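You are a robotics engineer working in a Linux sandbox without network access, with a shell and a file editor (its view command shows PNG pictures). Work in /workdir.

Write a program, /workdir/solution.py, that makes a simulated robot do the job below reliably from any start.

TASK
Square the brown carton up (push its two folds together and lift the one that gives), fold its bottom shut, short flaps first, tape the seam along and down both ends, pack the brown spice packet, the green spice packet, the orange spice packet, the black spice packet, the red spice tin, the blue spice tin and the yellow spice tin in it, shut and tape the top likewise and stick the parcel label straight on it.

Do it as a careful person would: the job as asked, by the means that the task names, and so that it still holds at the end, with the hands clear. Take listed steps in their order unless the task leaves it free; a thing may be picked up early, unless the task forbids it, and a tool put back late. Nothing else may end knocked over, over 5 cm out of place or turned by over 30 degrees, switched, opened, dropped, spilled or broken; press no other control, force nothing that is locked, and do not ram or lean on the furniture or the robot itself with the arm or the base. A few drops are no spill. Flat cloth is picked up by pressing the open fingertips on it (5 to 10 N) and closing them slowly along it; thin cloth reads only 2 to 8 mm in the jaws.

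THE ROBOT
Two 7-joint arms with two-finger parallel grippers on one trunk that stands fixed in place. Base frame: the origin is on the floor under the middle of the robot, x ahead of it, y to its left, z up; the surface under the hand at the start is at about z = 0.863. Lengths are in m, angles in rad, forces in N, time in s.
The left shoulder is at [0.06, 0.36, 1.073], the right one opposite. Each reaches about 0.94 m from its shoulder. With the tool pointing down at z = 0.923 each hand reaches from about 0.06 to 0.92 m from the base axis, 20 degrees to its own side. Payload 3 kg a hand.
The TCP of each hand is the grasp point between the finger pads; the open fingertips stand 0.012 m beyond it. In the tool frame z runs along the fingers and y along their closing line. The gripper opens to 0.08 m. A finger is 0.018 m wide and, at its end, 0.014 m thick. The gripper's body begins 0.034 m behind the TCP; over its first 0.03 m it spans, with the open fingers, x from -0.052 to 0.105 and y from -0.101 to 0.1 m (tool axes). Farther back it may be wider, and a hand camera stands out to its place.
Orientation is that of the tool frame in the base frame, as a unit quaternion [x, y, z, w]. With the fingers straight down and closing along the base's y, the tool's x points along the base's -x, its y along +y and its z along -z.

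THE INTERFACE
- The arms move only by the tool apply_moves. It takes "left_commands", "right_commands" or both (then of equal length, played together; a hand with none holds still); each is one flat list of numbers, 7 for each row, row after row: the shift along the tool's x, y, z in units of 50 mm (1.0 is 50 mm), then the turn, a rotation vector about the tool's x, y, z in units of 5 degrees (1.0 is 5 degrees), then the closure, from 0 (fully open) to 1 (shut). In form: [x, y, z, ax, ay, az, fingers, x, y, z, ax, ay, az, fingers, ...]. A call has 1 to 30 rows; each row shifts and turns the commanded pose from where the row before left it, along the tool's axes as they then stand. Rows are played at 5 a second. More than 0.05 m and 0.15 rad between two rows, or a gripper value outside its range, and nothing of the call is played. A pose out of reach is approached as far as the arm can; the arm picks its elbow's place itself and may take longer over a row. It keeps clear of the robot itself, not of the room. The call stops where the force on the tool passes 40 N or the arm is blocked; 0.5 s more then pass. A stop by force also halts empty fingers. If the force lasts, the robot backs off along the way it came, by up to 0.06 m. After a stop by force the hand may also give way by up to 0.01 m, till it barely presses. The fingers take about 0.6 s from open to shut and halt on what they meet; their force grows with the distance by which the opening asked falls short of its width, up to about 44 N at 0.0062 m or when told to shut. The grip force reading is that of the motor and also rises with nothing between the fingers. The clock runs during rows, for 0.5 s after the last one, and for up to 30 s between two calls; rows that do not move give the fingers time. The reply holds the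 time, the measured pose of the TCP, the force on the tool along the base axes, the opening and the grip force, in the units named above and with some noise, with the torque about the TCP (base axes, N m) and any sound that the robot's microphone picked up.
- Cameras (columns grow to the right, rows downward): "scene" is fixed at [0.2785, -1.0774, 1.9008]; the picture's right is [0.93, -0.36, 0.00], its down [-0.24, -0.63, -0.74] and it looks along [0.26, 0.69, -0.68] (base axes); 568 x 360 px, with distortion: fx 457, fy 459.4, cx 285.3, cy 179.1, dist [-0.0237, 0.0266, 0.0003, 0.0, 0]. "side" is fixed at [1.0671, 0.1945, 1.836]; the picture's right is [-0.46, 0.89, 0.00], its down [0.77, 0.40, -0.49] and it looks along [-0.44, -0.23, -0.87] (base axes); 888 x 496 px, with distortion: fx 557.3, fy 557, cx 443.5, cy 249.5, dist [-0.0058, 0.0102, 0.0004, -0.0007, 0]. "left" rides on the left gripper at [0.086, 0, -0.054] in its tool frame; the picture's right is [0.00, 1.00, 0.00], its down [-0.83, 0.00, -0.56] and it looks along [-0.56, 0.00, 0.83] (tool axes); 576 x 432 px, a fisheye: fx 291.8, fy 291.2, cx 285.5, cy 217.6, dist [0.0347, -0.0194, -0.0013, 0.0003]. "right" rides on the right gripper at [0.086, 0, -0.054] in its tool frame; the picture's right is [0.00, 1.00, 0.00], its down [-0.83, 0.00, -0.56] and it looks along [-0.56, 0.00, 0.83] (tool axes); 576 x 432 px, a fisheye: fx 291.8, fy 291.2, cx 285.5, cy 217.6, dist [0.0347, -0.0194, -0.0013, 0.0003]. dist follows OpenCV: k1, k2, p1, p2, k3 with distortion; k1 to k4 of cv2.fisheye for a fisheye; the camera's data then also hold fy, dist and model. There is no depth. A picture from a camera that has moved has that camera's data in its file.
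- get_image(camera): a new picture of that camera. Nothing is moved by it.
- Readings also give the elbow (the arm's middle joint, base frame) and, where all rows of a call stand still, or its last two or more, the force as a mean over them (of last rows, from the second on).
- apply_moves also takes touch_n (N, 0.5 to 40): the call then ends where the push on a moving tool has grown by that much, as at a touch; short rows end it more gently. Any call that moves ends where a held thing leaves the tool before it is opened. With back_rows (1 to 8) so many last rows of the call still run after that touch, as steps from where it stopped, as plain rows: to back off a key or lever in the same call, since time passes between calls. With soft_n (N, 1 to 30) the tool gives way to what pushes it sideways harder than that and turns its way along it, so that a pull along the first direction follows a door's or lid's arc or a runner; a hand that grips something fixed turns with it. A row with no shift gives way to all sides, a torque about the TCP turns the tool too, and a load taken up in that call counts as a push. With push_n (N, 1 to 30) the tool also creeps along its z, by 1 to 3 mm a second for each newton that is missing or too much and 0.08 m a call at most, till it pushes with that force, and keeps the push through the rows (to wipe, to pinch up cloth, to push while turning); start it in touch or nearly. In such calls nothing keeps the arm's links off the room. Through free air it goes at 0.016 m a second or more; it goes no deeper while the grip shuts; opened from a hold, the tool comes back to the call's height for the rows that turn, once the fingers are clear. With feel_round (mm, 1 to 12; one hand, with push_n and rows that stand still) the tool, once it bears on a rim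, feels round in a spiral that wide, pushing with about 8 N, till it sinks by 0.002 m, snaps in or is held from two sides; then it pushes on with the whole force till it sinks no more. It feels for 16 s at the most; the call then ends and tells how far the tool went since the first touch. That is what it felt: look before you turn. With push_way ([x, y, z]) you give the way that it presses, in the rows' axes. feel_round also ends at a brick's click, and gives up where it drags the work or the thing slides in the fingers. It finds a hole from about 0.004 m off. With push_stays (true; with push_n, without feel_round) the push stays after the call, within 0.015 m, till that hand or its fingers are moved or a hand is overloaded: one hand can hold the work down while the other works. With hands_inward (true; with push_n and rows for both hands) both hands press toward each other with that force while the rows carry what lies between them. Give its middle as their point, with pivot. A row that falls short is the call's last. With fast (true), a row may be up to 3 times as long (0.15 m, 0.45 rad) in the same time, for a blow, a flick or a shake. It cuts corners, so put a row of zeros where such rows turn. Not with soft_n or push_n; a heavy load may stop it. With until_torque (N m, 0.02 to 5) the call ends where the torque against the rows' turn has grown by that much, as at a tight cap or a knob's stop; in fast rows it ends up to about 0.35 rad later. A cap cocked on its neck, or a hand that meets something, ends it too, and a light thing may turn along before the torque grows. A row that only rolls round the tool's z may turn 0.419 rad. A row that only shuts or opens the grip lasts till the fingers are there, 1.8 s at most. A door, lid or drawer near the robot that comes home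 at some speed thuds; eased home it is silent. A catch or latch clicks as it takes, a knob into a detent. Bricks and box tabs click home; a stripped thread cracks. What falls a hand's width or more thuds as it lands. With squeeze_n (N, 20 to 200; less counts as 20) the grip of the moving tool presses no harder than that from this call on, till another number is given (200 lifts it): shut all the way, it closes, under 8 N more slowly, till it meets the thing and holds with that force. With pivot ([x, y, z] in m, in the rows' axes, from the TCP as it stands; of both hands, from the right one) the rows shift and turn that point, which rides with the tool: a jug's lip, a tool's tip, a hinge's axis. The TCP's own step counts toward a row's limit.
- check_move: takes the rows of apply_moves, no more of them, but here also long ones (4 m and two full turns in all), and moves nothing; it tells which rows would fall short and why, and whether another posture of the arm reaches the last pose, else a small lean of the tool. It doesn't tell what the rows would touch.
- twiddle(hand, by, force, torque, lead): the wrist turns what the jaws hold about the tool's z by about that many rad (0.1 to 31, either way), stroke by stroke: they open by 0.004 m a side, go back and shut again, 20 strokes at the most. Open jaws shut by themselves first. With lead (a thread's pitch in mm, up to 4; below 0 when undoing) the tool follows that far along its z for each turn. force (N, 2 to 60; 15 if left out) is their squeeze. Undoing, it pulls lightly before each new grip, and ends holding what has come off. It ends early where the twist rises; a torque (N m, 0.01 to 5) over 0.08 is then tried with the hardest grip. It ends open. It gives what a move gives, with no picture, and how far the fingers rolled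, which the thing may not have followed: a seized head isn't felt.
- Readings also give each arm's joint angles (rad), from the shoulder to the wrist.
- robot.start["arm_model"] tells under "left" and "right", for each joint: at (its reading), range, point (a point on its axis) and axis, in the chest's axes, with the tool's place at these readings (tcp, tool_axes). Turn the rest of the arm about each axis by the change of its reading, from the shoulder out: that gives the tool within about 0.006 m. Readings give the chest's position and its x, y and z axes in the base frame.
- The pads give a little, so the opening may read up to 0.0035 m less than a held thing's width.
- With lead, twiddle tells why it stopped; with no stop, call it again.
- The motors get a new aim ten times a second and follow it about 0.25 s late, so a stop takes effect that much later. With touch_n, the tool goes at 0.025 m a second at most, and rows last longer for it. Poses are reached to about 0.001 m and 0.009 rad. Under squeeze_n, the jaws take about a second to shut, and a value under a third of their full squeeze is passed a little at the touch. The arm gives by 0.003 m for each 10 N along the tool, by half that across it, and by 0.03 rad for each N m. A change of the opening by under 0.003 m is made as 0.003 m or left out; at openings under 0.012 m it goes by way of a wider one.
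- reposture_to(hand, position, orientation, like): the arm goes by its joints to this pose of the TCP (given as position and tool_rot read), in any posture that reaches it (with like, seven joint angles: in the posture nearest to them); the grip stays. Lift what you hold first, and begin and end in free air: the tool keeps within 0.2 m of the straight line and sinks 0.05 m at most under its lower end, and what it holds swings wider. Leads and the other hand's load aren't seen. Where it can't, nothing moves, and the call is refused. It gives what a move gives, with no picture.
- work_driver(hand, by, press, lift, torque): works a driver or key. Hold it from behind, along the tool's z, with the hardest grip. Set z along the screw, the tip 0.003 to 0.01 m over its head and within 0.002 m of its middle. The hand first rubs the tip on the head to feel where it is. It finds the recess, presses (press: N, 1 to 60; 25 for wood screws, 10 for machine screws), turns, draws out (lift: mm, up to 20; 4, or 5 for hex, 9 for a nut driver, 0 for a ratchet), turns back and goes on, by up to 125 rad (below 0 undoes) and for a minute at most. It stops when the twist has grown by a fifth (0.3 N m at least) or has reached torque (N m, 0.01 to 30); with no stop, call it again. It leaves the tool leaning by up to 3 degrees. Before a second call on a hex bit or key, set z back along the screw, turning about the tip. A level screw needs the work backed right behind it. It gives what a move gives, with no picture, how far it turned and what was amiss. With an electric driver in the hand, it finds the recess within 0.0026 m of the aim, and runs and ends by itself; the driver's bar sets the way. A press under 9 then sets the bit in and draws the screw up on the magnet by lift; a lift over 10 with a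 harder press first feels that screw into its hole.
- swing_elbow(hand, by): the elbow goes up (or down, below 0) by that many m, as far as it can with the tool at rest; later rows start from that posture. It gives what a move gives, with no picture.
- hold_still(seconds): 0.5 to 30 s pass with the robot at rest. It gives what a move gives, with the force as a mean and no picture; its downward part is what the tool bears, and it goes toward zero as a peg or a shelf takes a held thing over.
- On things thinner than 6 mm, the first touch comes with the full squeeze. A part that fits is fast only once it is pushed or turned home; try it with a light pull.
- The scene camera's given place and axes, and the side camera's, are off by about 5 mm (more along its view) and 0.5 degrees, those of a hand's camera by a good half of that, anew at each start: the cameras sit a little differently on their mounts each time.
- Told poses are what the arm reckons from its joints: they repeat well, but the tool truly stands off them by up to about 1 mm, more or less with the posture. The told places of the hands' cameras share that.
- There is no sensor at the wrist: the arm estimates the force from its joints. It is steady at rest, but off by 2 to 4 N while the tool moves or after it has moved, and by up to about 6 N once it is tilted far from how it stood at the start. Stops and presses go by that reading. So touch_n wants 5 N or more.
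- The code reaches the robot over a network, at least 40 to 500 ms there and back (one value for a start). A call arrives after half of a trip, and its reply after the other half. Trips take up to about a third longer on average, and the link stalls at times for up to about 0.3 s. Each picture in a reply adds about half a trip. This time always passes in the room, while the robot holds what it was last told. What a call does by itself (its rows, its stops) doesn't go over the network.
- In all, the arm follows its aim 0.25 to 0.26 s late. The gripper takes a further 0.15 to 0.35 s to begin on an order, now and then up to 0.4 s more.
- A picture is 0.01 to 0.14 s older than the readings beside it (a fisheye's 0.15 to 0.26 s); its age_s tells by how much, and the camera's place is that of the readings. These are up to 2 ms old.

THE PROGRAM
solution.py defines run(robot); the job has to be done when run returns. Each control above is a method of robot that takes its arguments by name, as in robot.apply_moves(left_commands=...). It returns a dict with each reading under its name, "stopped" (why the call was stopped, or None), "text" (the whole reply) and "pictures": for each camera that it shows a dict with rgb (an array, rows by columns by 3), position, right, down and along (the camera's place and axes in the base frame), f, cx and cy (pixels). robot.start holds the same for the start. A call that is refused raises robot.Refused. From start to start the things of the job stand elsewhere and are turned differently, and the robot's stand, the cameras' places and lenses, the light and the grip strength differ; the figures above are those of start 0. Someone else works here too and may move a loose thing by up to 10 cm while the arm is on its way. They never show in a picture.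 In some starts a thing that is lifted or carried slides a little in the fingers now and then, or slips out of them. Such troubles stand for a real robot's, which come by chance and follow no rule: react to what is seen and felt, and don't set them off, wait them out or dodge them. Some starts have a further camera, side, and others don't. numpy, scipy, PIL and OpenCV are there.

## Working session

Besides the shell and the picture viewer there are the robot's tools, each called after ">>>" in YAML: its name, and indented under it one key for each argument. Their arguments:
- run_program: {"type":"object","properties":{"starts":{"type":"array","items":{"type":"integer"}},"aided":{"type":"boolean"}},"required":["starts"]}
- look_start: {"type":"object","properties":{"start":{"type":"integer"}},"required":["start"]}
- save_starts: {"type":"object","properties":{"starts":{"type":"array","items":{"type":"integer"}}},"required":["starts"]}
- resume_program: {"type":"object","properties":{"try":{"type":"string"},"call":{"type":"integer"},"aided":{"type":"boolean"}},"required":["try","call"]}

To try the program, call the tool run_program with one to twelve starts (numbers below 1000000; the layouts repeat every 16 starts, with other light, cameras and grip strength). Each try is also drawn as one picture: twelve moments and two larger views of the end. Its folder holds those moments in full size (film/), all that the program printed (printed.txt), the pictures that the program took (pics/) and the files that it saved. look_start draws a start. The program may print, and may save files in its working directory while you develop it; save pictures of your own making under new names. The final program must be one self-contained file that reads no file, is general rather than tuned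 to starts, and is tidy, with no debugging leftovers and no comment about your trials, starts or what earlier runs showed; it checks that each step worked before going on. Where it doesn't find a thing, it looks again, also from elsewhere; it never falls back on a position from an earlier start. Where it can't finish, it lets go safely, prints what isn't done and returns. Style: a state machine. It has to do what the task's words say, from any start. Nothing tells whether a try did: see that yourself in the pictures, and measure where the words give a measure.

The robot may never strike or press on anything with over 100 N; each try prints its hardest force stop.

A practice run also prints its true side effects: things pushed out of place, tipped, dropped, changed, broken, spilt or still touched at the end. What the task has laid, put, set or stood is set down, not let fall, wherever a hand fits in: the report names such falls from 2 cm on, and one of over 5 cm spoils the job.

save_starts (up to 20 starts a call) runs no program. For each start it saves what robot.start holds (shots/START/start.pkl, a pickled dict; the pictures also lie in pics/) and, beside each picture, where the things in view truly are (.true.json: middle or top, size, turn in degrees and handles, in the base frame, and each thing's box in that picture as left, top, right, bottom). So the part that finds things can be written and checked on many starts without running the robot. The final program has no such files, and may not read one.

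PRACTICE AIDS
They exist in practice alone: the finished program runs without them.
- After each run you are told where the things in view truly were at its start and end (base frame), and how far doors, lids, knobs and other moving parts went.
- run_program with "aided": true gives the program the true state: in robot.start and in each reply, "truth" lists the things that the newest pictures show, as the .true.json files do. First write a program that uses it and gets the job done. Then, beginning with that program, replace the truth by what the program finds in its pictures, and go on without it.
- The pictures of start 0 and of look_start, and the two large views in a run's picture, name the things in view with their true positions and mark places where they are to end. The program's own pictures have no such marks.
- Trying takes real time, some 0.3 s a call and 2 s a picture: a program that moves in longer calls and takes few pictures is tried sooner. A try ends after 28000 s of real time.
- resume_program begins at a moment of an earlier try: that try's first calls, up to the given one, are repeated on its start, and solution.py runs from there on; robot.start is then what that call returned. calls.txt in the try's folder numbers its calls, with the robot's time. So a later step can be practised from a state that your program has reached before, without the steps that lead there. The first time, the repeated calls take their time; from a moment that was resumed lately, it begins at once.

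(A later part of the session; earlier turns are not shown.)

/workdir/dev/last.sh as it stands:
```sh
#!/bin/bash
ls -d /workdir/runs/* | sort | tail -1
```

>>> resume_program:
  try: "054_start18"
  call: 102
  aided: true

```text
start 18: the program ran to its end; ended at 323 s after 19 calls; force stops 0; side effects: parcel back bottom is still touched; parcel front bottom is still touched; parcel gun is still touched; picture: runs/056_start18/film.png
truly, at the start (base frame, m): brown carton middle [0.689, -0.019, 0.865], turned -90.0 degrees; spice packet middle [0.726, 0.163, 0.882], turned -81.0 degrees; brown carton inside top [0.644, -0.019, 0.951], turned -90.0 degrees; spice packet middle [0.905, 0.153, 0.882], turned -33.0 degrees; spice packet middle [0.818, 0.232, 0.882], turned -5.0 degrees; spice packet middle [0.631, 0.359, 0.882], turned -154.0 degrees; spice tin middle [0.589, 0.224, 0.882], turned 125.0 degrees; spice tin middle [0.443, 0.213, 0.882], turned -155.0 degrees; spice tin middle [0.667, 0.278, 0.882], turned -15.0 degrees; parcel label middle [0.746, -0.591, 0.938], turned -89.0 degrees; brown carton back bottom flap middle [0.596, -0.19, 0.875], turned to 0.0 degrees (shut 90.0, open 0.0); brown carton right bottom flap middle [0.601, -0.225, 0.868], turned to -0.0 degrees (shut 90.0, open 0.0); brown carton front bottom flap middle [0.595, -0.02, 0.865], turned to 0.0 degrees (shut 90.0, open 0.0); brown carton left bottom flap middle [0.598, 0.015, 0.872], turned to 0.0 degrees (shut 90.0, open 0.0); brown carton back wall middle [0.69, -0.189, 0.875], turned to 178.0 degrees (shut 90.0, open 0.0); brown carton left wall middle [0.688, 0.016, 0.872], turned to 2.0 degrees (shut 90.0, open 0.0)
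truly, at the end (base frame, m): brown carton middle [0.522, -0.068, 0.999], turned -10.0 degrees; spice packet middle [0.726, 0.163, 0.882], turned -81.0 degrees; brown carton inside top [0.537, 0.017, 1.044], turned -10.0 degrees; spice packet middle [0.51, 0.307, 0.882], turned -90.0 degrees; spice packet middle [0.818, 0.232, 0.882], turned -5.0 degrees; spice packet middle [0.631, 0.359, 0.882], turned -154.0 degrees; spice tin middle [0.589, 0.224, 0.882], turned 125.0 degrees; spice tin middle [0.443, 0.213, 0.882], turned -155.0 degrees; spice tin middle [0.667, 0.278, 0.882], turned -15.0 degrees; parcel label middle [0.746, -0.591, 0.938], turned -89.0 degrees; brown carton left bottom flap middle [0.46, 0.03, 1.046], turned to 90.0 degrees (shut 90.0, open 0.0); red tape gun middle [0.745, -0.016, 1.171], turned 146.0 degrees; brown carton front bottom flap middle [0.53, -0.026, 1.05], turned to 90.3 degrees (shut 90.0, open 0.0); brown carton back bottom flap middle [0.547, 0.06, 1.05], turned to 90.3 degrees (shut 90.0, open 0.0); brown carton left wall middle [0.418, 0.038, 0.999], turned to 89.2 degrees (shut 90.0, open 0.0); brown carton back wall middle [0.554, 0.103, 0.999], turned to 90.8 degrees (shut 90.0, open 0.0)
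truly, parts that move: brown carton back bottom flap turns from 90 (shut) to 0 (open) degrees: 0 at the start, -1.3 to 90.3 on the way, 90.3 at the end; brown carton right bottom flap turns from 90 (shut) to 0 (open) degrees: -0 at the start, -0.5 to 118.1 on the way, 88 at the end; brown carton front bottom flap turns from 90 (shut) to 0 (open) degrees: 0 at the start, 0 to 90.3 on the way, 90.3 at the end; brown carton left bottom flap turns from 90 (shut) to 0 (open) degrees: 0 at the start, -0.1 to 124 on the way, 90 at the end; brown carton back wall turns from 90 (shut) to 0 (open) degrees: 178 at the start, 90.2 to 178 on the way, 90.8 at the end; brown carton left wall turns from 90 (shut) to 0 (open) degrees: 2 at the start, 2 to 89.8 on the way, 89.2 at the end; brown carton right wall turns from 90 (shut) to 0 (open) degrees: 89.8 at the start, 89.2 to 89.8 on the way, 89.6 at the end; brown carton right top flap turns from 90 (shut) to 0 (open) degrees: -0 at the start, -0 to -0 on the way, -0 at the end
```

```bash
cd /workdir; cat $(dev/last.sh)/log.txt | cut -c1-220
```

```text
#103 hold_still t291 L(0.4698,0.0300,1.0661) F(-2.5,0.5,13.3) o0.0386 R(0.7342,-0.0151,1.1700) F(-1.7,-3.0,-3.1) o0.0221 C(0.522,-0.068,0.999) y-10 t90 bbf=90.3 bw=90.8 fbf=90.3 lbf=90.0 lw=89.2  
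in -0.138 ro -0.1376 -0.0745 F 1.0 -2.8 Tq -0.18 o 0.0221 [] C(0.522,-0.068,0.999) y-10 t90 [0.734, -0.015, 1.109]
   up ro -0.1376 -0.0652 F 0.7 -3.3 Tq -0.23 o 0.0221 [] C(0.522,-0.068,0.999) y-10 t90 [0.734, -0.015, 1.119]
in -0.135 ro -0.1372 -0.0664 F 3.2 -3.2 Tq -0.63 o 0.0221 [] C(0.522,-0.068,0.999) y-10 t90 [0.732, -0.015, 1.118]
   up ro -0.1370 -0.0575 F 3.2 -4.8 Tq -0.55 o 0.0221 [] C(0.522,-0.068,0.999) y-10 t90 [0.732, -0.015, 1.127]
in -0.132 ro -0.1357 -0.0570 F 5.0 -5.0 Tq -0.66 o 0.0221 [] C(0.522,-0.068,0.999) y-10 t90 [0.73, -0.015, 1.128]
   up ro -0.1348 -0.0483 F 2.3 -4.8 Tq -0.70 o 0.0221 [] C(0.522,-0.068,0.999) y-10 t90 [0.73, -0.015, 1.137]
in -0.129 ro -0.1329 -0.0490 F 4.2 -3.2 Tq -0.77 o 0.0224 [] C(0.522,-0.068,0.999) y-10 t90 [0.728, -0.015, 1.136]
   up ro -0.1324 -0.0394 F 3.8 -5.3 Tq -0.68 o 0.0224 [] C(0.522,-0.068,0.999) y-10 t90 [0.728, -0.014, 1.146]
in -0.126 ro -0.1298 -0.0390 F 4.6 -3.9 Tq -0.80 o 0.0228 ['heard: rip'] C(0.522,-0.068,0.999) y-10 t90 [0.726, -0.014, 1.146]
   up ro -0.1290 -0.0295 F 3.5 -7.0 Tq -0.74 o 0.0228 [] C(0.522,-0.068,0.999) y-10 t90 [0.726, -0.014, 1.155]
in -0.122 ro -0.1258 -0.0302 F 5.1 -4.3 Tq -0.80 o 0.0231 ['heard: rip'] C(0.522,-0.068,0.999) y-10 t90 [0.723, -0.013, 1.155]
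   up ro -0.1256 -0.0214 F 3.9 -6.1 Tq -0.85 o 0.0231 [] C(0.522,-0.068,0.999) y-10 t90 [0.723, -0.014, 1.164]
in -0.118 ro -0.1222 -0.0213 F 5.5 -4.2 Tq -0.89 o 0.0234 [] C(0.522,-0.068,0.999) y-10 t90 [0.72, -0.013, 1.164]
   up ro -0.1219 -0.0121 F 4.4 -5.5 Tq -0.76 o 0.0234 [] C(0.522,-0.068,0.999) y-10 t90 [0.72, -0.013, 1.173]
out ro -0.1484 -0.0109 F -0.1 -4.6 Tq -0.09 o 0.0221 [] C(0.522,-0.068,0.999) y-10 t90 [0.745, -0.016, 1.171]
== end @121
```

```bash
cd /workdir && ls && wc -l dev/*.py && cat dev/a_motion.py
```

```text
__pycache__
dev
pics
runs
shots
solution.py
start0
v
  161 dev/a_motion.py
  240 dev/b_sight.py
   43 dev/base0.py
  177 dev/c_room.py
   38 dev/cam.py
  558 dev/d_job.py
   21 dev/data.py
   53 dev/kin.py
   22 dev/lay.py
    3 dev/lib.py
   60 dev/mock.py
   15 dev/mont.py
   27 dev/ov.py
    8 dev/res.py
   12 dev/sum.py
   85 dev/z_dev.py
 1523 total
import functools
import itertools
import math
import numpy as np
import cv2
from scipy.optimize import least_squares, minimize
from scipy.spatial.transform import Rotation

X, Y, Z = np.eye(3)
HANDS = ("left", "right")
SIDE = {"left": 1, "right": -1}
TABLE = 0.863


def sind(a):
    return math.sin(math.radians(a))


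def cosd(a):
    return math.cos(math.radians(a))


def unit(v):
    v = np.asarray(v, float)
    return v / np.linalg.norm(v)


def turn(axis, deg):
    return Rotation.from_rotvec(unit(axis) * math.radians(deg)).as_matrix()


def tool(along, camera):
    """Tool axes with the fingers pointing along `along` and the camera on the side `camera`."""
    z = unit(along)
    x = unit(np.asarray(camera, float) - z * np.dot(camera, z))
    return np.column_stack([x, np.cross(z, x), z])


def down(yaw=0.0, pitch=0.0):
    return turn(Z, yaw) @ turn(Y, -pitch) @ tool(-Z, -X)


SHOULDER = {"left": np.array([0.06, 0.36, 1.073]), "right": np.array([0.06, -0.36, 1.073])}


def wrap(deg, middle=0.0, period=360.0):
    return (deg - middle + period / 2) % period - period / 2 + middle


def heading(v):
    return math.degrees(math.atan2(v[1], v[0]))


def easy_yaw(hand, p):
    """The yaw at which the last joint stands in the middle of its range."""
    return heading(p - SHOULDER[hand]) + (-45 if hand == "left" else 45)


def split(hand, p, R):
    """A pose as seven numbers that can be blended without passing the wrist's limit: place, tilt and yaw."""
    axis = np.cross(-Z, R[:, 2])
    tilt = axis / max(np.linalg.norm(axis), 1e-9) * math.acos(np.clip(-R[2, 2], -1, 1))
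    camera = Rotation.from_rotvec(-tilt).apply(R[:, 0])
    return np.array([*p, *tilt, wrap(heading(-camera), easy_yaw(hand, p))])


def join(v):
    return np.array(v[:3]), Rotation.from_rotvec(v[3:6]).as_matrix() @ down(v[6])


def duration(a, b, speed, spin):
    """Seconds from one pose to another. Near the table the hand sinks slowly enough to stop in time."""
    sinking = (a[0][2] - b[0][2]) / 0.08 if b[0][2] < TABLE + 0.25 else 0
    return max(np.linalg.norm(b[0] - a[0]) / speed, Rotation.from_matrix(a[1].T @ b[1]).magnitude() / spin, sinking)


class Trouble(Exception):
    """A step did not go as planned."""


class Arms:
    """Plays paths on one or both hands and keeps track of what they were last told.

    A path is a list of steps (position, axes, opening); what is None or left out stays as it is."""

    def __init__(self, robot):
        self.robot, self.last = robot, robot.start
        self.told_opening = {h: min(self.opening(h), 0.08) for h in HANDS}
        self.aim = {h: self.pose(h) for h in HANDS}

    def pose(self, hand):
        return np.array(self.last[hand + "_position"], float), Rotation.from_quat(self.last[hand + "_tool_rot"]).as_matrix()

    def force(self, hand):
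        return np.array(self.last[hand + "_ft_force"], float)

    def opening(self, hand):
        return self.last[hand + "_opening"]

    def filled(self, hand, path):
        steps = [(*self.aim[hand], self.told_opening[hand])]
        for step in path:
            steps.append(tuple(old if new is None else new for old, new in itertools.zip_longest(steps[-1], step)))
        return [(np.asarray(p, float), R, opening) for p, R, opening in steps]

    def move(self, speed=0.15, spin=0.65, **options):
        """Plays the paths given as left= and right=. Tells whether a touch that was asked for ended them."""
        paths = {h: self.filled(h, options.pop(h)) for h in HANDS if h in options}
        rows = {h: [] for h in paths}
        for legs in zip(*(zip(path, path[1:]) for path in paths.values())):
            n = max(1, math.ceil(5 * max(duration(a, b, speed, spin) for a, b in legs) - 1e-6))
            for h, ((p, R, _), (q, Q, opening)) in zip(paths, legs):
                step = Rotation.from_matrix(R.T @ Q).as_rotvec() / n
                for _ in range(n):
                    rows[h].append([*(R.T @ (q - p) / n / 0.05), *np.degrees(step) / 5, np.clip(1 - opening / 0.08, 0, 1)])
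                    R = R @ Rotation.from_rotvec(step).as_matrix()
        for i in range(0, len(rows[next(iter(rows))]), 30):
            self.last = self.robot.apply_moves(**{h + "_commands": np.ravel(rows[h][i:i + 30]).tolist() for h in rows}, **options)
            if self.last["stopped"]:
                break
        stopped = self.last["stopped"]
        short = "push_n" not in options and any(np.linalg.norm(self.pose(h)[0] - path[-1][0]) > 0.02 for h, path in paths.items())
        for h, path in paths.items():
            self.aim[h] = self.pose(h) if stopped or short or "push_n" in options else path[-1][:2]
            self.told_opening[h] = path[-1][2]
        if stopped and "as much as was asked" in stopped:
            return True
        if stopped or short:
            raise Trouble(stopped or "a pose was out of reach")
        return False

    def wait(self, seconds):
        self.last = self.robot.hold_still(seconds=seconds)

    def sweep(self, poses, keys, speed=0.15, spin=0.65, **options):
        """Moves through `keys`; `poses` turns the numbers of a key, or any blend of two, into a step for each hand."""
        keys = np.array(keys, float).reshape(len(keys), -1)
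        steps = [poses(*keys[0])]
        for a, b in zip(keys, keys[1:]):
            fine = [poses(*key) for key in np.linspace(a, b, 9)]
            seconds = 8 * max(duration(u[h], v[h], speed, spin) for u, v in zip(fine, fine[1:]) for h in u)
            steps += [poses(*key) for key in np.linspace(a, b, max(1, math.ceil(seconds * 5.05)) + 1)[1:]]
        return self.move(speed, spin, **{h: [step[h] for step in steps] for h in steps[0]}, **options)

    def travel(self, speed=0.22, spin=0.72, **paths):
        """Like move, for free air: turns each hand the way round that its wrist allows, and lets it settle."""
        keys = np.hstack([[[*split(h, p, R), opening] for p, R, opening in self.filled(h, [*path, (), ()])] for h, path in paths.items()])
        self.sweep(lambda *v: {h: (*join(v[8 * i:8 * i + 7]), v[8 * i + 7]) for i, h in enumerate(paths)}, keys, speed, spin)

    def press(self, hand, way, newtons, rows=8):
        """Pushes along `way` and keeps that push until the hand is next moved."""
        self.move(**{hand: [()] * rows}, push_n=newtons, push_way=(self.aim[hand][1].T @ unit(way)).tolist(), push_stays=True)

    def trim(self, *hands):
        """In free air: takes out whatever lies between where the hands were told to be and where they are."""
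        goals = {h: [self.aim[h]] * 2 for h in hands}
        self.aim.update({h: self.pose(h) for h in hands})
        self.move(**goals)

    def shut(self, *hands, newtons=200):
        self.move(**{h: [(None, None, 0.0)] * 5 for h in hands}, squeeze_n=newtons)
```

```bash
cd /workdir && cat dev/d_job.py | head -420
```

```text
# ---------------------------------------------------------------- poses of the hands at the carton

# The height of the upper long creases: bottom up on the open top flaps, and upright on the shut bottom.
CREASE = {"bottom": 0.187, "top": 0.103}
GUN_GRIP, GUN_TOOL, ROLLER = np.array([0.052, 0.0, 0.025]), down(0, 13), np.array([0.2355, -0.032, 0.029])


class Box:
    """The standing carton. Its seam runs along d, toward the left hand's end; s points to the left hand's side."""

    def __init__(self, pose, height):
        self.pose, self.height = np.array(pose, float), height
        self.d = turn(Z, pose[2]) @ X
        self.s = np.cross(self.d, Z)

    def at(self, along, across, up):
        """A point measured from the middle of the opening."""
        return placed((along, -across, self.height + up), self.pose)

    def pinch(self, k, up):
        """Fingers astride the upper edge of a short flap."""
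        return self.at(k * HALF_L, 0, FLAP - 0.004 + up), tool(-Z, k * self.s)

    def short_flap(self, k, inside, up):
        """Open hand at one end, with its inner fingertip that far inside the wall and over the crease."""
        tilt = 0 if k > 0 else np.interp(up, [0.05, 0.1], [0, 14])
        R = tool(-Z * cosd(tilt) + k * self.d * sind(tilt), k * self.s)
        inward = R[:, 1] * np.sign(R[:, 1] @ (-k * self.d))
        return self.at(k * (HALF_L - inside), 0, up - 0.0035) - 0.047 * inward - 0.012 * R[:, 2], R, 0.08

    def long_flap(self, k, inside, up, along=0.0):
        """Open hand at one side, with both fingertips that far inside the wall and over the crease."""
        R = tool(-Z * cosd(30) - k * self.s * sind(30), k * self.s)
        return self.at(along, k * (HALF_W - inside), up) - R @ [-0.009, 0, 0.012], R, 0.08

    def astride(self, up, opening):
        """One fingertip on each long flap, near the left hand's end of the seam."""
        R = tool(-Z * cosd(20) - self.d * sind(20), self.d)
        return self.at(0.075, 0, up) - R @ [0.009, 0, 0.012], R, opening

    def roller(self, along, up, lean):
        """The hand that has the gun's roller there on the seam's line, with the handle leading by `lean`."""
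        ex, ey = -Z * cosd(lean) - self.d * sind(lean), -self.d * cosd(lean) + Z * sind(lean)
        G = np.column_stack([ex, ey, np.cross(ex, ey)])
        return self.at(along, 0, up) + G @ (GUN_GRIP - ROLLER), G @ GUN_TOOL

    def flank(self, k, gap, height, roll, tilt):
        """Open fingertips against a long wall, at that height over the table."""
        R = tool(-k * self.s, turn(self.s, roll) @ -Z) @ turn(Y, tilt)
        return self.at(0, k * (0.089 + gap + 0.009 * abs(sind(tilt))), height - self.height) - 0.012 * R[:, 2], R, 0.08

    def inside(self, lane, along, height, tilt=0.0):
        """The hand within the carton, in one of the two lanes that its camera leaves it."""
        return self.at(along, lane * 0.027, height - self.height), tool(-Z * cosd(tilt) + self.d * sind(tilt), -lane * self.s)


def camera_pose(eye, yaw, pitch):
    """The hand's pose for a camera at `eye` whose clear view is centred that far from straight down."""
    R = down(yaw, pitch - 20)
    return eye - R @ [0.086, 0, -0.054], R


def pinching(tip, way, pitch):
    """A hand whose fingertips meet there, one over the other, pointing along `way` and down."""
    R = tool(way * cosd(pitch) - Z * sind(pitch), np.cross(Z, way))
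    return tip - 0.012 * R[:, 2], R


# ---------------------------------------------------------------- the job

# Places of the cameras, each as (eye, yaw, pitch).
LOOKOUTS = [
    {"left": ((0.40, 0.24, 1.33), 0, 3), "right": ((0.40, -0.28, 1.33), 0, 3)},
    {"left": ((0.62, 0.20, 1.29), 0, 22), "right": ((0.58, -0.40, 1.29), 0, 16)},
    {"left": ((0.55, 0.36, 1.29), -100, 11), "right": ((0.55, -0.42, 1.29), 100, 11)},
    {"left": ((0.72, 0.42, 1.25), -60, 12), "right": ((0.50, -0.58, 1.27), 20, 20)},
]
BESIDE = {"left": ((0.53, 0.31, 1.33), -90, 42), "right": ((0.53, -0.31, 1.33), 90, 42)}
SEEN = 0.14
# For each item in turn: its lane, the end that it goes to, and how far from the middle its inner side is pushed.
SLOTS = {"brown": (1, -1, 0.07), "green": (1, 1, 0.073), "orange": (1, 1, 0.029), "black": (1, 0, 0),
         "red": (-1, -1, 0.066), "blue": (-1, 1, 0.066), "yellow": (-1, 0, 0)}


class Job:
    """Each state does one step, checks it and names the next. A state that meets trouble is begun again."""

    def __init__(self, robot):
        self.robot, self.arms, self.room = robot, Arms(robot), Room()
        self.mounts = dict.fromkeys(HANDS, np.zeros(6))
        self.side, self.box, self.packed, self.attempt = "bottom", None, [], 0

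    def run(self, state="survey"):
        while state != "done":
            try:
                state, self.attempt = getattr(self, state)(), 0
            except (Trouble, self.robot.Refused) as trouble:
                print(f"{state}: {trouble}")
                self.attempt += 1
                self.let_go()
                if self.attempt > 3:
                    print(f"Not done: the step '{state}' and all that follows it.")
                    return

    def both(self, path, **options):
        return self.arms.move(**{h: path(k) for h, k in SIDE.items()}, **options)

    def let_go(self):
        raise SystemExit

    # ------------------------------------------------------------ looking

    def view(self, hand):
        picture = self.robot.get_image(camera=hand)["pictures"][hand]
        return View(picture, hand, self.arms.opening(hand), self.mounts[hand])

    def look(self, places):
        self.arms.travel(**{h: [(*camera_pose(*place), 0.08)] for h, place in places.items()})
        return [self.view(h) for h in places]

    def find_items(self, views):
        """Notes where the unpacked items are, and returns those that the views don't show."""
        near, left = self.room.edges
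        where = (AREA[..., 0] > near + 0.04) & (AREA[..., 1] < left - 0.015) & (AREA[..., 1] > -0.3)
        for name in {*FIXED, "open"} & set(self.room.at):
            where &= distance(AREA, BULK[name], self.room.at[name]) > 0.01
        missing = []
        for name in ITEMS[len(self.packed):]:
            pose, score = search(views, SHAPES[name], [0] if name in TINS else range(0, 180, 20), where)
            if score > SEEN:
                self.room.at[name] = pose
            else:
                missing.append(name)
        return missing

    def refind_items(self):
        views = []
        for places in LOOKOUTS:
            views += self.look({"left": places["left"]})
            if len(views) > 1 and not (missing := self.find_items(views)):
                return
        raise Trouble("can't find: " + ", ".join(missing))

    def find_carton(self, shapes, near):
        """The pose of the carton and the key of the shape that fits it best."""
        views = []
        for places in (BESIDE, LOOKOUTS[0]):
            views += self.look(places)
            fits = [(*refine(views, shape, np.array(near, float), 0.03), key) for key, shape in shapes.items()]
            if max(fit[1] for fit in fits) < 2 * SEEN:
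                where = np.linalg.norm(AREA[..., :2] - near[:2], axis=-1) < 0.2
                fits += [(*search(views, shape, near[2] + np.arange(-45, 46, 9), where), key) for key, shape in shapes.items()]
            pose, score, key = max(fits, key=lambda fit: fit[1])
            if score > 1.5 * SEEN:
                return pose, key
        raise Trouble("can't find the carton")

    def find_box(self, *angles):
        """Measures the standing carton anew, and returns the one of these angles that its long flaps are nearest to."""
        height = CREASE[self.side]
        pose, angle = self.find_carton({angle: standing(height, angle) for angle in angles}, self.box.pose)
        self.box, self.room.at["open"] = Box(pose, height), pose
        return angle

    def survey(self):
        room, views = self.room, []
        for places in LOOKOUTS:
            views += self.look(places)
            if len(views) < 6:
                continue
            self.mounts = find_mounts(views)
            room.edges = near, left = table_edges(views)
            table = (AREA[..., 0] > near + 0.06) & (AREA[..., 1] < left)
            missing = []
            for name, yaws, where in (("flat", range(0, 180, 6), table), ("gun", range(0, 360, 10), table),
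                                      ("feeder", range(-45, 46, 10), table & (AREA[..., 1] < -0.2)),
                                      ("leaflet", range(-40, 41, 5), table & (AREA[..., 0] > 0.6))):
                room.at[name], score = search(views, SHAPES[name], yaws, where)
                missing += [name] if score < 1.3 * SEEN else []
            missing += self.find_items(views)
            if not missing:
                room.at["flat"] = slotted_end(views, room.at["flat"])
                room.edges = near, min(left, max(room.at[name][1] for name in ITEMS) + 0.1)
                return "clear"
        raise Trouble("can't find: " + ", ".join(missing))

    # ------------------------------------------------------------ handling items

    def above(self, p, R, height):
        return reachable("left", np.array([*p[:2], TABLE + height]), R), R

    def pick(self, name, for_packing):
        """Takes an item up with the left hand, and returns the grasp."""
        arms, room = self.arms, self.room
        p, R, opening = room.grasp(name, room.at[name], for_packing)
        arms.travel(left=[(*self.above(p - 0.1 * R[:, 2], R, 0.25), opening), (p - 0.08 * R[:, 2],)])
        pose, score = refine([self.view("left")], SHAPES[name], room.at[name])
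        if score < SEEN or math.dist(pose[:2], room.at[name][:2]) > 0.015:
            raise Trouble(f"the {name} item is not where it was")
        twist = turn(Z, 0 if name in TINS else wrap(pose[2] - room.at[name][2], 0, 180))
        p, R = twist @ (p - [*room.at[name][:2], 0]) + [*pose[:2], 0], twist @ R
        room.at[name] = np.array([*pose[:2], room.at[name][2] + heading(twist @ X)])
        arms.aim["left"] = arms.pose("left")
        arms.move(left=[(p - 0.07 * R[:, 2], R), (p - 0.04 * R[:, 2],)])
        if arms.move(left=[(p,)], touch_n=8):
            raise Trouble(f"the hand met something on its way to the {name} item")
        self.view("left")
        arms.shut("left", newtons=20)
        if arms.opening("left") < 0.03:
            raise Trouble(f"the {name} item is not in the fingers")
        arms.move(left=[(p - 0.08 * R[:, 2],)], speed=0.08)
        return p, R, opening

    def park(self, name, path=None):
        """Sets an item, or the neighbour that keeps the hand from it, out of the way."""
        arms, room = self.arms, self.room
        name = room.first_to_shift(name)
        if name is None or room.parking(name, room.grasp(name, room.at[name], False), path) is None:
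            raise Trouble("there is no room to shift an item")
        grasp = self.pick(name, False)
        pose, p, R = room.parking(name, grasp, path)
        height, hover = 0.25 if "open" in room.at else 0.105, p - 0.08 * R[:, 2]
        arms.travel(left=[self.above(*arms.aim["left"], height), self.above(hover, grasp[1], height), self.above(hover, R, height), (hover,), (p - 0.03 * R[:, 2],)])
        arms.move(left=[(p + 0.001 * Z,)], touch_n=8)
        arms.move(left=[(None, None, grasp[2])] * 4 + [(hover,), self.above(hover, R, 0.25)])
        room.at[name] = pose

    # ------------------------------------------------------------ from the flat carton to the standing one

    def clear(self):
        """Shifts one item that is in the way of the work, or that could not be packed from where it lies."""
        room = self.room
        if self.attempt:
            self.refind_items()
        self.path = room.slide_path()
        if self.path is None:
            raise Trouble("there is no room to square the carton")
        for name in ITEMS:
            alone = {**dict.fromkeys(ITEMS), "flat": None, "open": PACK_AT}
            if room.leeway(rim(name, room.at[name]), self.path) < (0.008 if len(self.path) > 1 else 0) or not room.grasp(name, room.at[name], True, **alone):
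                self.park(name, self.path)
                return "clear"
        return "slide" if len(self.path) > 1 else "square"

    def find_flat(self):
        self.room.at["flat"] = self.find_carton({0: SHAPES["flat"]}, self.room.at["flat"])[0]
        return self.room.at["flat"]

    def slide(self):
        """Draws the flat carton along its path under two fingertips."""
        arms, start = self.arms, self.room.at["flat"]
        if self.attempt or math.dist(self.find_flat()[:2], start[:2]) > 0.008:
            self.find_flat()
            return "clear"
        yaw = wrap(self.path[:, 2].mean() + 90, 70, 180) - self.path[:, 2].mean()
        steps = [(placed((0, 0, 0.0255), pose), down(pose[2] + yaw)) for pose in self.path]
        arms.travel(right=[(steps[0][0] + 0.15 * Z, steps[0][1], 0.08), (steps[0][0] + 0.02 * Z,)])
        if not arms.move(right=[(steps[0][0] - 0.012 * Z,)], touch_n=6):
            raise Trouble("the hand did not meet the flat carton")
        level = (arms.aim["right"][0][2] - steps[0][0][2]) * Z
        arms.move(right=[()] * 3 + [(p + level, R) for p, R in steps[1:]] + [()] * 2, speed=0.06, spin=0.3, push_n=10)
        arms.move(right=[(arms.aim["right"][0] + 0.15 * Z,)])
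        self.room.at["flat"] = self.path[-1]
        self.find_flat()
        return "clear"

    def square(self):
        """Pushes the two folds together and lifts the one that gives, then bends the creases so that it stays open."""
        arms, flat = self.arms, self.find_flat()
        if len(self.room.slide_path()) > 1:
            return "clear"
        e = turn(Z, flat[2]) @ X
        middle, across = placed((-0.0045, 0, 0), flat), np.cross(Z, e)

        def folds(angle, bite, up=0.0):
            """The hands at the folds for that angle of the walls. Late on, the left fold is lifted to leave its hand room."""
            lift, lean, early = (np.interp(angle, (2, 47, 62, 80, 100, 128), values) for values in
                                 ((0, 0.003, 0.018, 0.05, 0.082, 0.118), (0, 0, 12, 21, 33, 52), (1, 1, 0.5, 0, 0, 0)))
            rock = math.degrees(math.asin(lift / 0.2395))
            left = (0.0375 - 0.2395 * cosd(rock) - 0.012 * cosd(lean) + bite) * e
            left[2] = max(lift + 0.0035 - 0.012 * sind(lean), 0.0135 + min(lift, 0.0015) + 0.009 * sind(lean))
            right = (0.0495 + 0.171 * cosd(angle - rock) - 0.0054 * early - bite) * e
            right[2] = 0.0015 + 0.171 * sind(angle - rock) + 0.008 * early
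            return {"left": (middle + left + up * Z, turn(across, -lean) @ tool(-Z, -e), 0.05),
                    "right": (middle + right + up * Z, turn(across, -6 * early) @ tool(-Z, e), 0.05)}

        arms.travel(**{h: [folds(2, -0.012, up)[h] for up in (0.18, 0.05)] for h in HANDS})
        arms.trim(*HANDS)
        if arms.sweep(folds, [(2, -0.012, 0.05), (2, -0.012, 0)], touch_n=10):
            raise Trouble("a hand met something beside the carton")
        arms.sweep(folds, [(2, -0.012)] + [(2, 0.007)] * 4, speed=0.02)
        squeeze = (arms.force("right") - arms.force("left")) @ e / 2
        if squeeze < 4:
            raise Trouble("the hands are not at the folds")
        bite = 0.007 + (min(25 + 3 * self.attempt, 31) - squeeze) / 2000
        arms.sweep(folds, [(2, 0.007), (2, bite), (2, bite), (5, bite)], speed=0.008)
        arms.sweep(folds, [(5, bite), (9, bite), (14, 0.85 * bite), (21, 0.6 * bite), (28, 0.35 * bite), (47, 0.001)], speed=0.025)
        arms.sweep(folds, [(47, 0.001), (62, 0), (80, 0), (100, 0), (128, 0)], speed=0.04)
        arms.wait(5)
        arms.sweep(folds, [(128, 0), (100, 0), (84, 0)], speed=0.04)
        (left, _), (right, _) = arms.aim["left"], arms.aim["right"]
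        arms.move(right=[(right + 0.03 * e + 0.02 * Z,), (right + 0.03 * e + 0.1 * Z,)], left=[(left - 0.015 * e,), (left - 0.05 * e + 0.02 * Z,)], speed=0.05)
        arms.move(left=[(left - 0.06 * e + 0.22 * Z,)])
        self.tube = np.array([*(middle - 0.082 * e)[:2], flat[2]])
        del self.room.at["flat"]
        return "stand"

    def stand(self):
        """Takes the lying carton by its two short bottom flaps and stands it on its top."""
        arms = self.arms
        self.tube, angle = self.find_carton({angle: lying_tube(angle) for angle in range(35, 100, 7)}, self.tube)
        e = turn(Z, self.tube[2]) @ X
        bottom, middle = np.cross(e, Z), placed((0, 0, 0.089), self.tube)
        R = tool(-bottom - Z, Z)

        def flap(k, angle, back=0.0, up=0.0):
            return middle - k * 0.1215 * e + 0.12 * (e * cosd(angle) + Z * sind(angle)) + (up - 0.0855) * Z + (0.1255 + back) * bottom, R

        def carrying(t, gap):
            Q = turn(Z, t * wrap(STAND_AT[2] - 180 - self.tube[2])) @ turn(e, -90 * t)
            centre = middle + t * (np.array([*STAND_AT[:2], 0]) - middle)
            centre[2] = TABLE + 0.1355 * sind(90 * t) + 0.089 * cosd(90 * t) + gap
            return {h: (centre + Q @ (flap(k, 90)[0] - middle), Q @ R) for h, k in SIDE.items()}

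        arms.travel(**{h: [(flap(k, angle, 0.02, 0.24)[0] - k * 0.05 * e, tool(-Z, -bottom), 0.08), flap(k, angle, 0.04, 0.1), flap(k, angle, 0.035, 0.02)] for h, k in SIDE.items()})
        arms.trim(*HANDS)
        self.both(lambda k: [flap(k, angle), (None, None, 0.02), (*flap(k, 90), 0.008)], speed=0.05)
        arms.shut(*HANDS)
        if min(arms.opening(h) for h in HANDS) < 0.0015:
            raise Trouble("a flap is not in the fingers")
        arms.sweep(carrying, [(0, 0), (0, 0.045), (0.7, 0.045), (1, 0.025)], speed=0.08, spin=0.4)
        arms.sweep(carrying, [(1, 0.025), (1, 0.002)], speed=0.03)
        self.both(lambda k: [(None, None, 0.06)] * 3)
        arms.move(**{h: [(arms.aim[h][0] + [0, 0, 0.045],), (arms.aim[h][0] + [-0.04, 0.03 * k, 0.08], tool(-Z, X))] for h, k in SIDE.items()})
        self.box = Box(STAND_AT, CREASE["bottom"])
        return "fold"

    def turn_box(self, goal):
        """Carries the open carton to a pose by its short flaps."""
        arms = self.arms
        for _ in range(3):
            self.find_box(0)
            box = self.box
            if math.dist(box.pose[:2], goal[:2]) < 0.012 and abs(box.pose[2] - goal[2]) < 4:
                return
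            arms.travel(**{h: [(*box.pinch(k, 0.035), 0.07)] for h, k in SIDE.items()})
            if self.both(lambda k: [box.pinch(k, -0.015)], touch_n=8):
                raise Trouble("a finger came down on a flap")
            arms.shut(*HANDS)
            ways = [Box(pose, box.height) for pose in np.linspace(box.pose, goal, 8)]
            self.both(lambda k: [way.pinch(k, -0.007) for way in ways] + [ways[-1].pinch(k, -0.0155)], speed=0.08, spin=0.5)
            self.both(lambda k: [(None, None, 0.06)] * 3 + [(*ways[-1].pinch(k, 0.035), 0.08)])
            self.box = ways[-1]
        raise Trouble("the carton does not stay where it is put")

    # ------------------------------------------------------------ shutting and taping

    def fold(self):
        """Folds the short flaps in, then holds them down with one hand while the first long flap goes over them."""
        arms = self.arms
        self.turn_box(SHUT_AT)
        box = self.box

        def short(inside, up):
            return {h: box.short_flap(k, inside, up) for h, k in SIDE.items()}

        def between(up):
            return box.at(0, 0.045, up + 0.012), tool(-Z, box.s)

        def pushing(hand, angle):
            """The fingertips begin on the flap's edge, so that they press the carton down rather than over."""
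            r, lap = np.interp(angle, [0, 35, 60, 90], [0.082, 0.082, 0.07, 0.052]), np.interp(angle, [35, 60], [0.009, 0])
            off = 0.002 + 0.018 * max(0, sind(angle - 60))
            return box.long_flap(SIDE[hand], r * sind(angle) - off * cosd(angle) + lap * cosd(30), r * cosd(angle) + off * sind(angle) + lap * sind(30))

        def swing(hand):
            arms.move(**{hand: [pushing(hand, 1)]}, speed=0.03)
            arms.sweep(lambda angle: {hand: pushing(hand, angle)}, [1, 35, 60, 93], speed=0.04)

        arms.travel(**{h: [step] for h, step in short(-0.03, 0.1).items()})
        arms.trim(*HANDS)
        arms.sweep(short, [(-0.03, 0.1), (-0.03, 0.05), (0.024, 0.05), (0.024, -0.014)], speed=0.06)
        arms.wait(4)
        arms.sweep(short, [(0.024, -0.014), (0.024, 0.04), (0.01, 0.11)], speed=0.08)
        arms.move(left=[between(0.11), between(0.05)], right=[box.long_flap(-1, -0.03, 0.12), box.long_flap(-1, 0.006, 0.1)])
        arms.move(left=[between(-0.012)], speed=0.05)
        swing("right")
        arms.move(left=[between(0.1), box.long_flap(1, 0.006, 0.115), box.long_flap(1, 0.006, 0.1)])
        swing("left")
        arms.wait(2)
        self.both(lambda k: [box.long_flap(k, inside, up) for inside, up in ((0.04, 0.035), (-0.02, 0.07), (-0.05, 0.12))], speed=0.08)
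        return "tape"

    def tape(self):
        if self.find_box(0, 15, 30, 45, 60) < 30:
            raise Trouble("the flaps did not stay folded")
        self.take_gun()
        self.lay_tape()
        self.return_gun()
        if self.find_box(30, 45, 60, 75, 90) < 90:
            raise Trouble("the tape does not hold the flaps")
        return "flip" if self.side == "bottom" else "label"

    def gun_grasp(self, pose):
        return placed(GUN_GRIP, pose), turn(Z, pose[2]) @ GUN_TOOL

    def take_gun(self):
        arms, room = self.arms, self.room
        p, R = self.gun_grasp(room.at["gun"])
        arms.travel(right=[(p + 0.3 * Z, R, 0.05), (p + 0.15 * Z,)])
        pose, score = refine([self.view("right")], SHAPES["gun"], room.at["gun"])
        if score < 2 * SEEN:
            raise Trouble("the tape gun is not where it was")
        room.at["gun"] = pose
        p, R = self.gun_grasp(pose)
        arms.move(right=[(p + 0.06 * Z, R)])
        arms.trim("right")
        if arms.move(right=[(p,)], touch_n=8):
```

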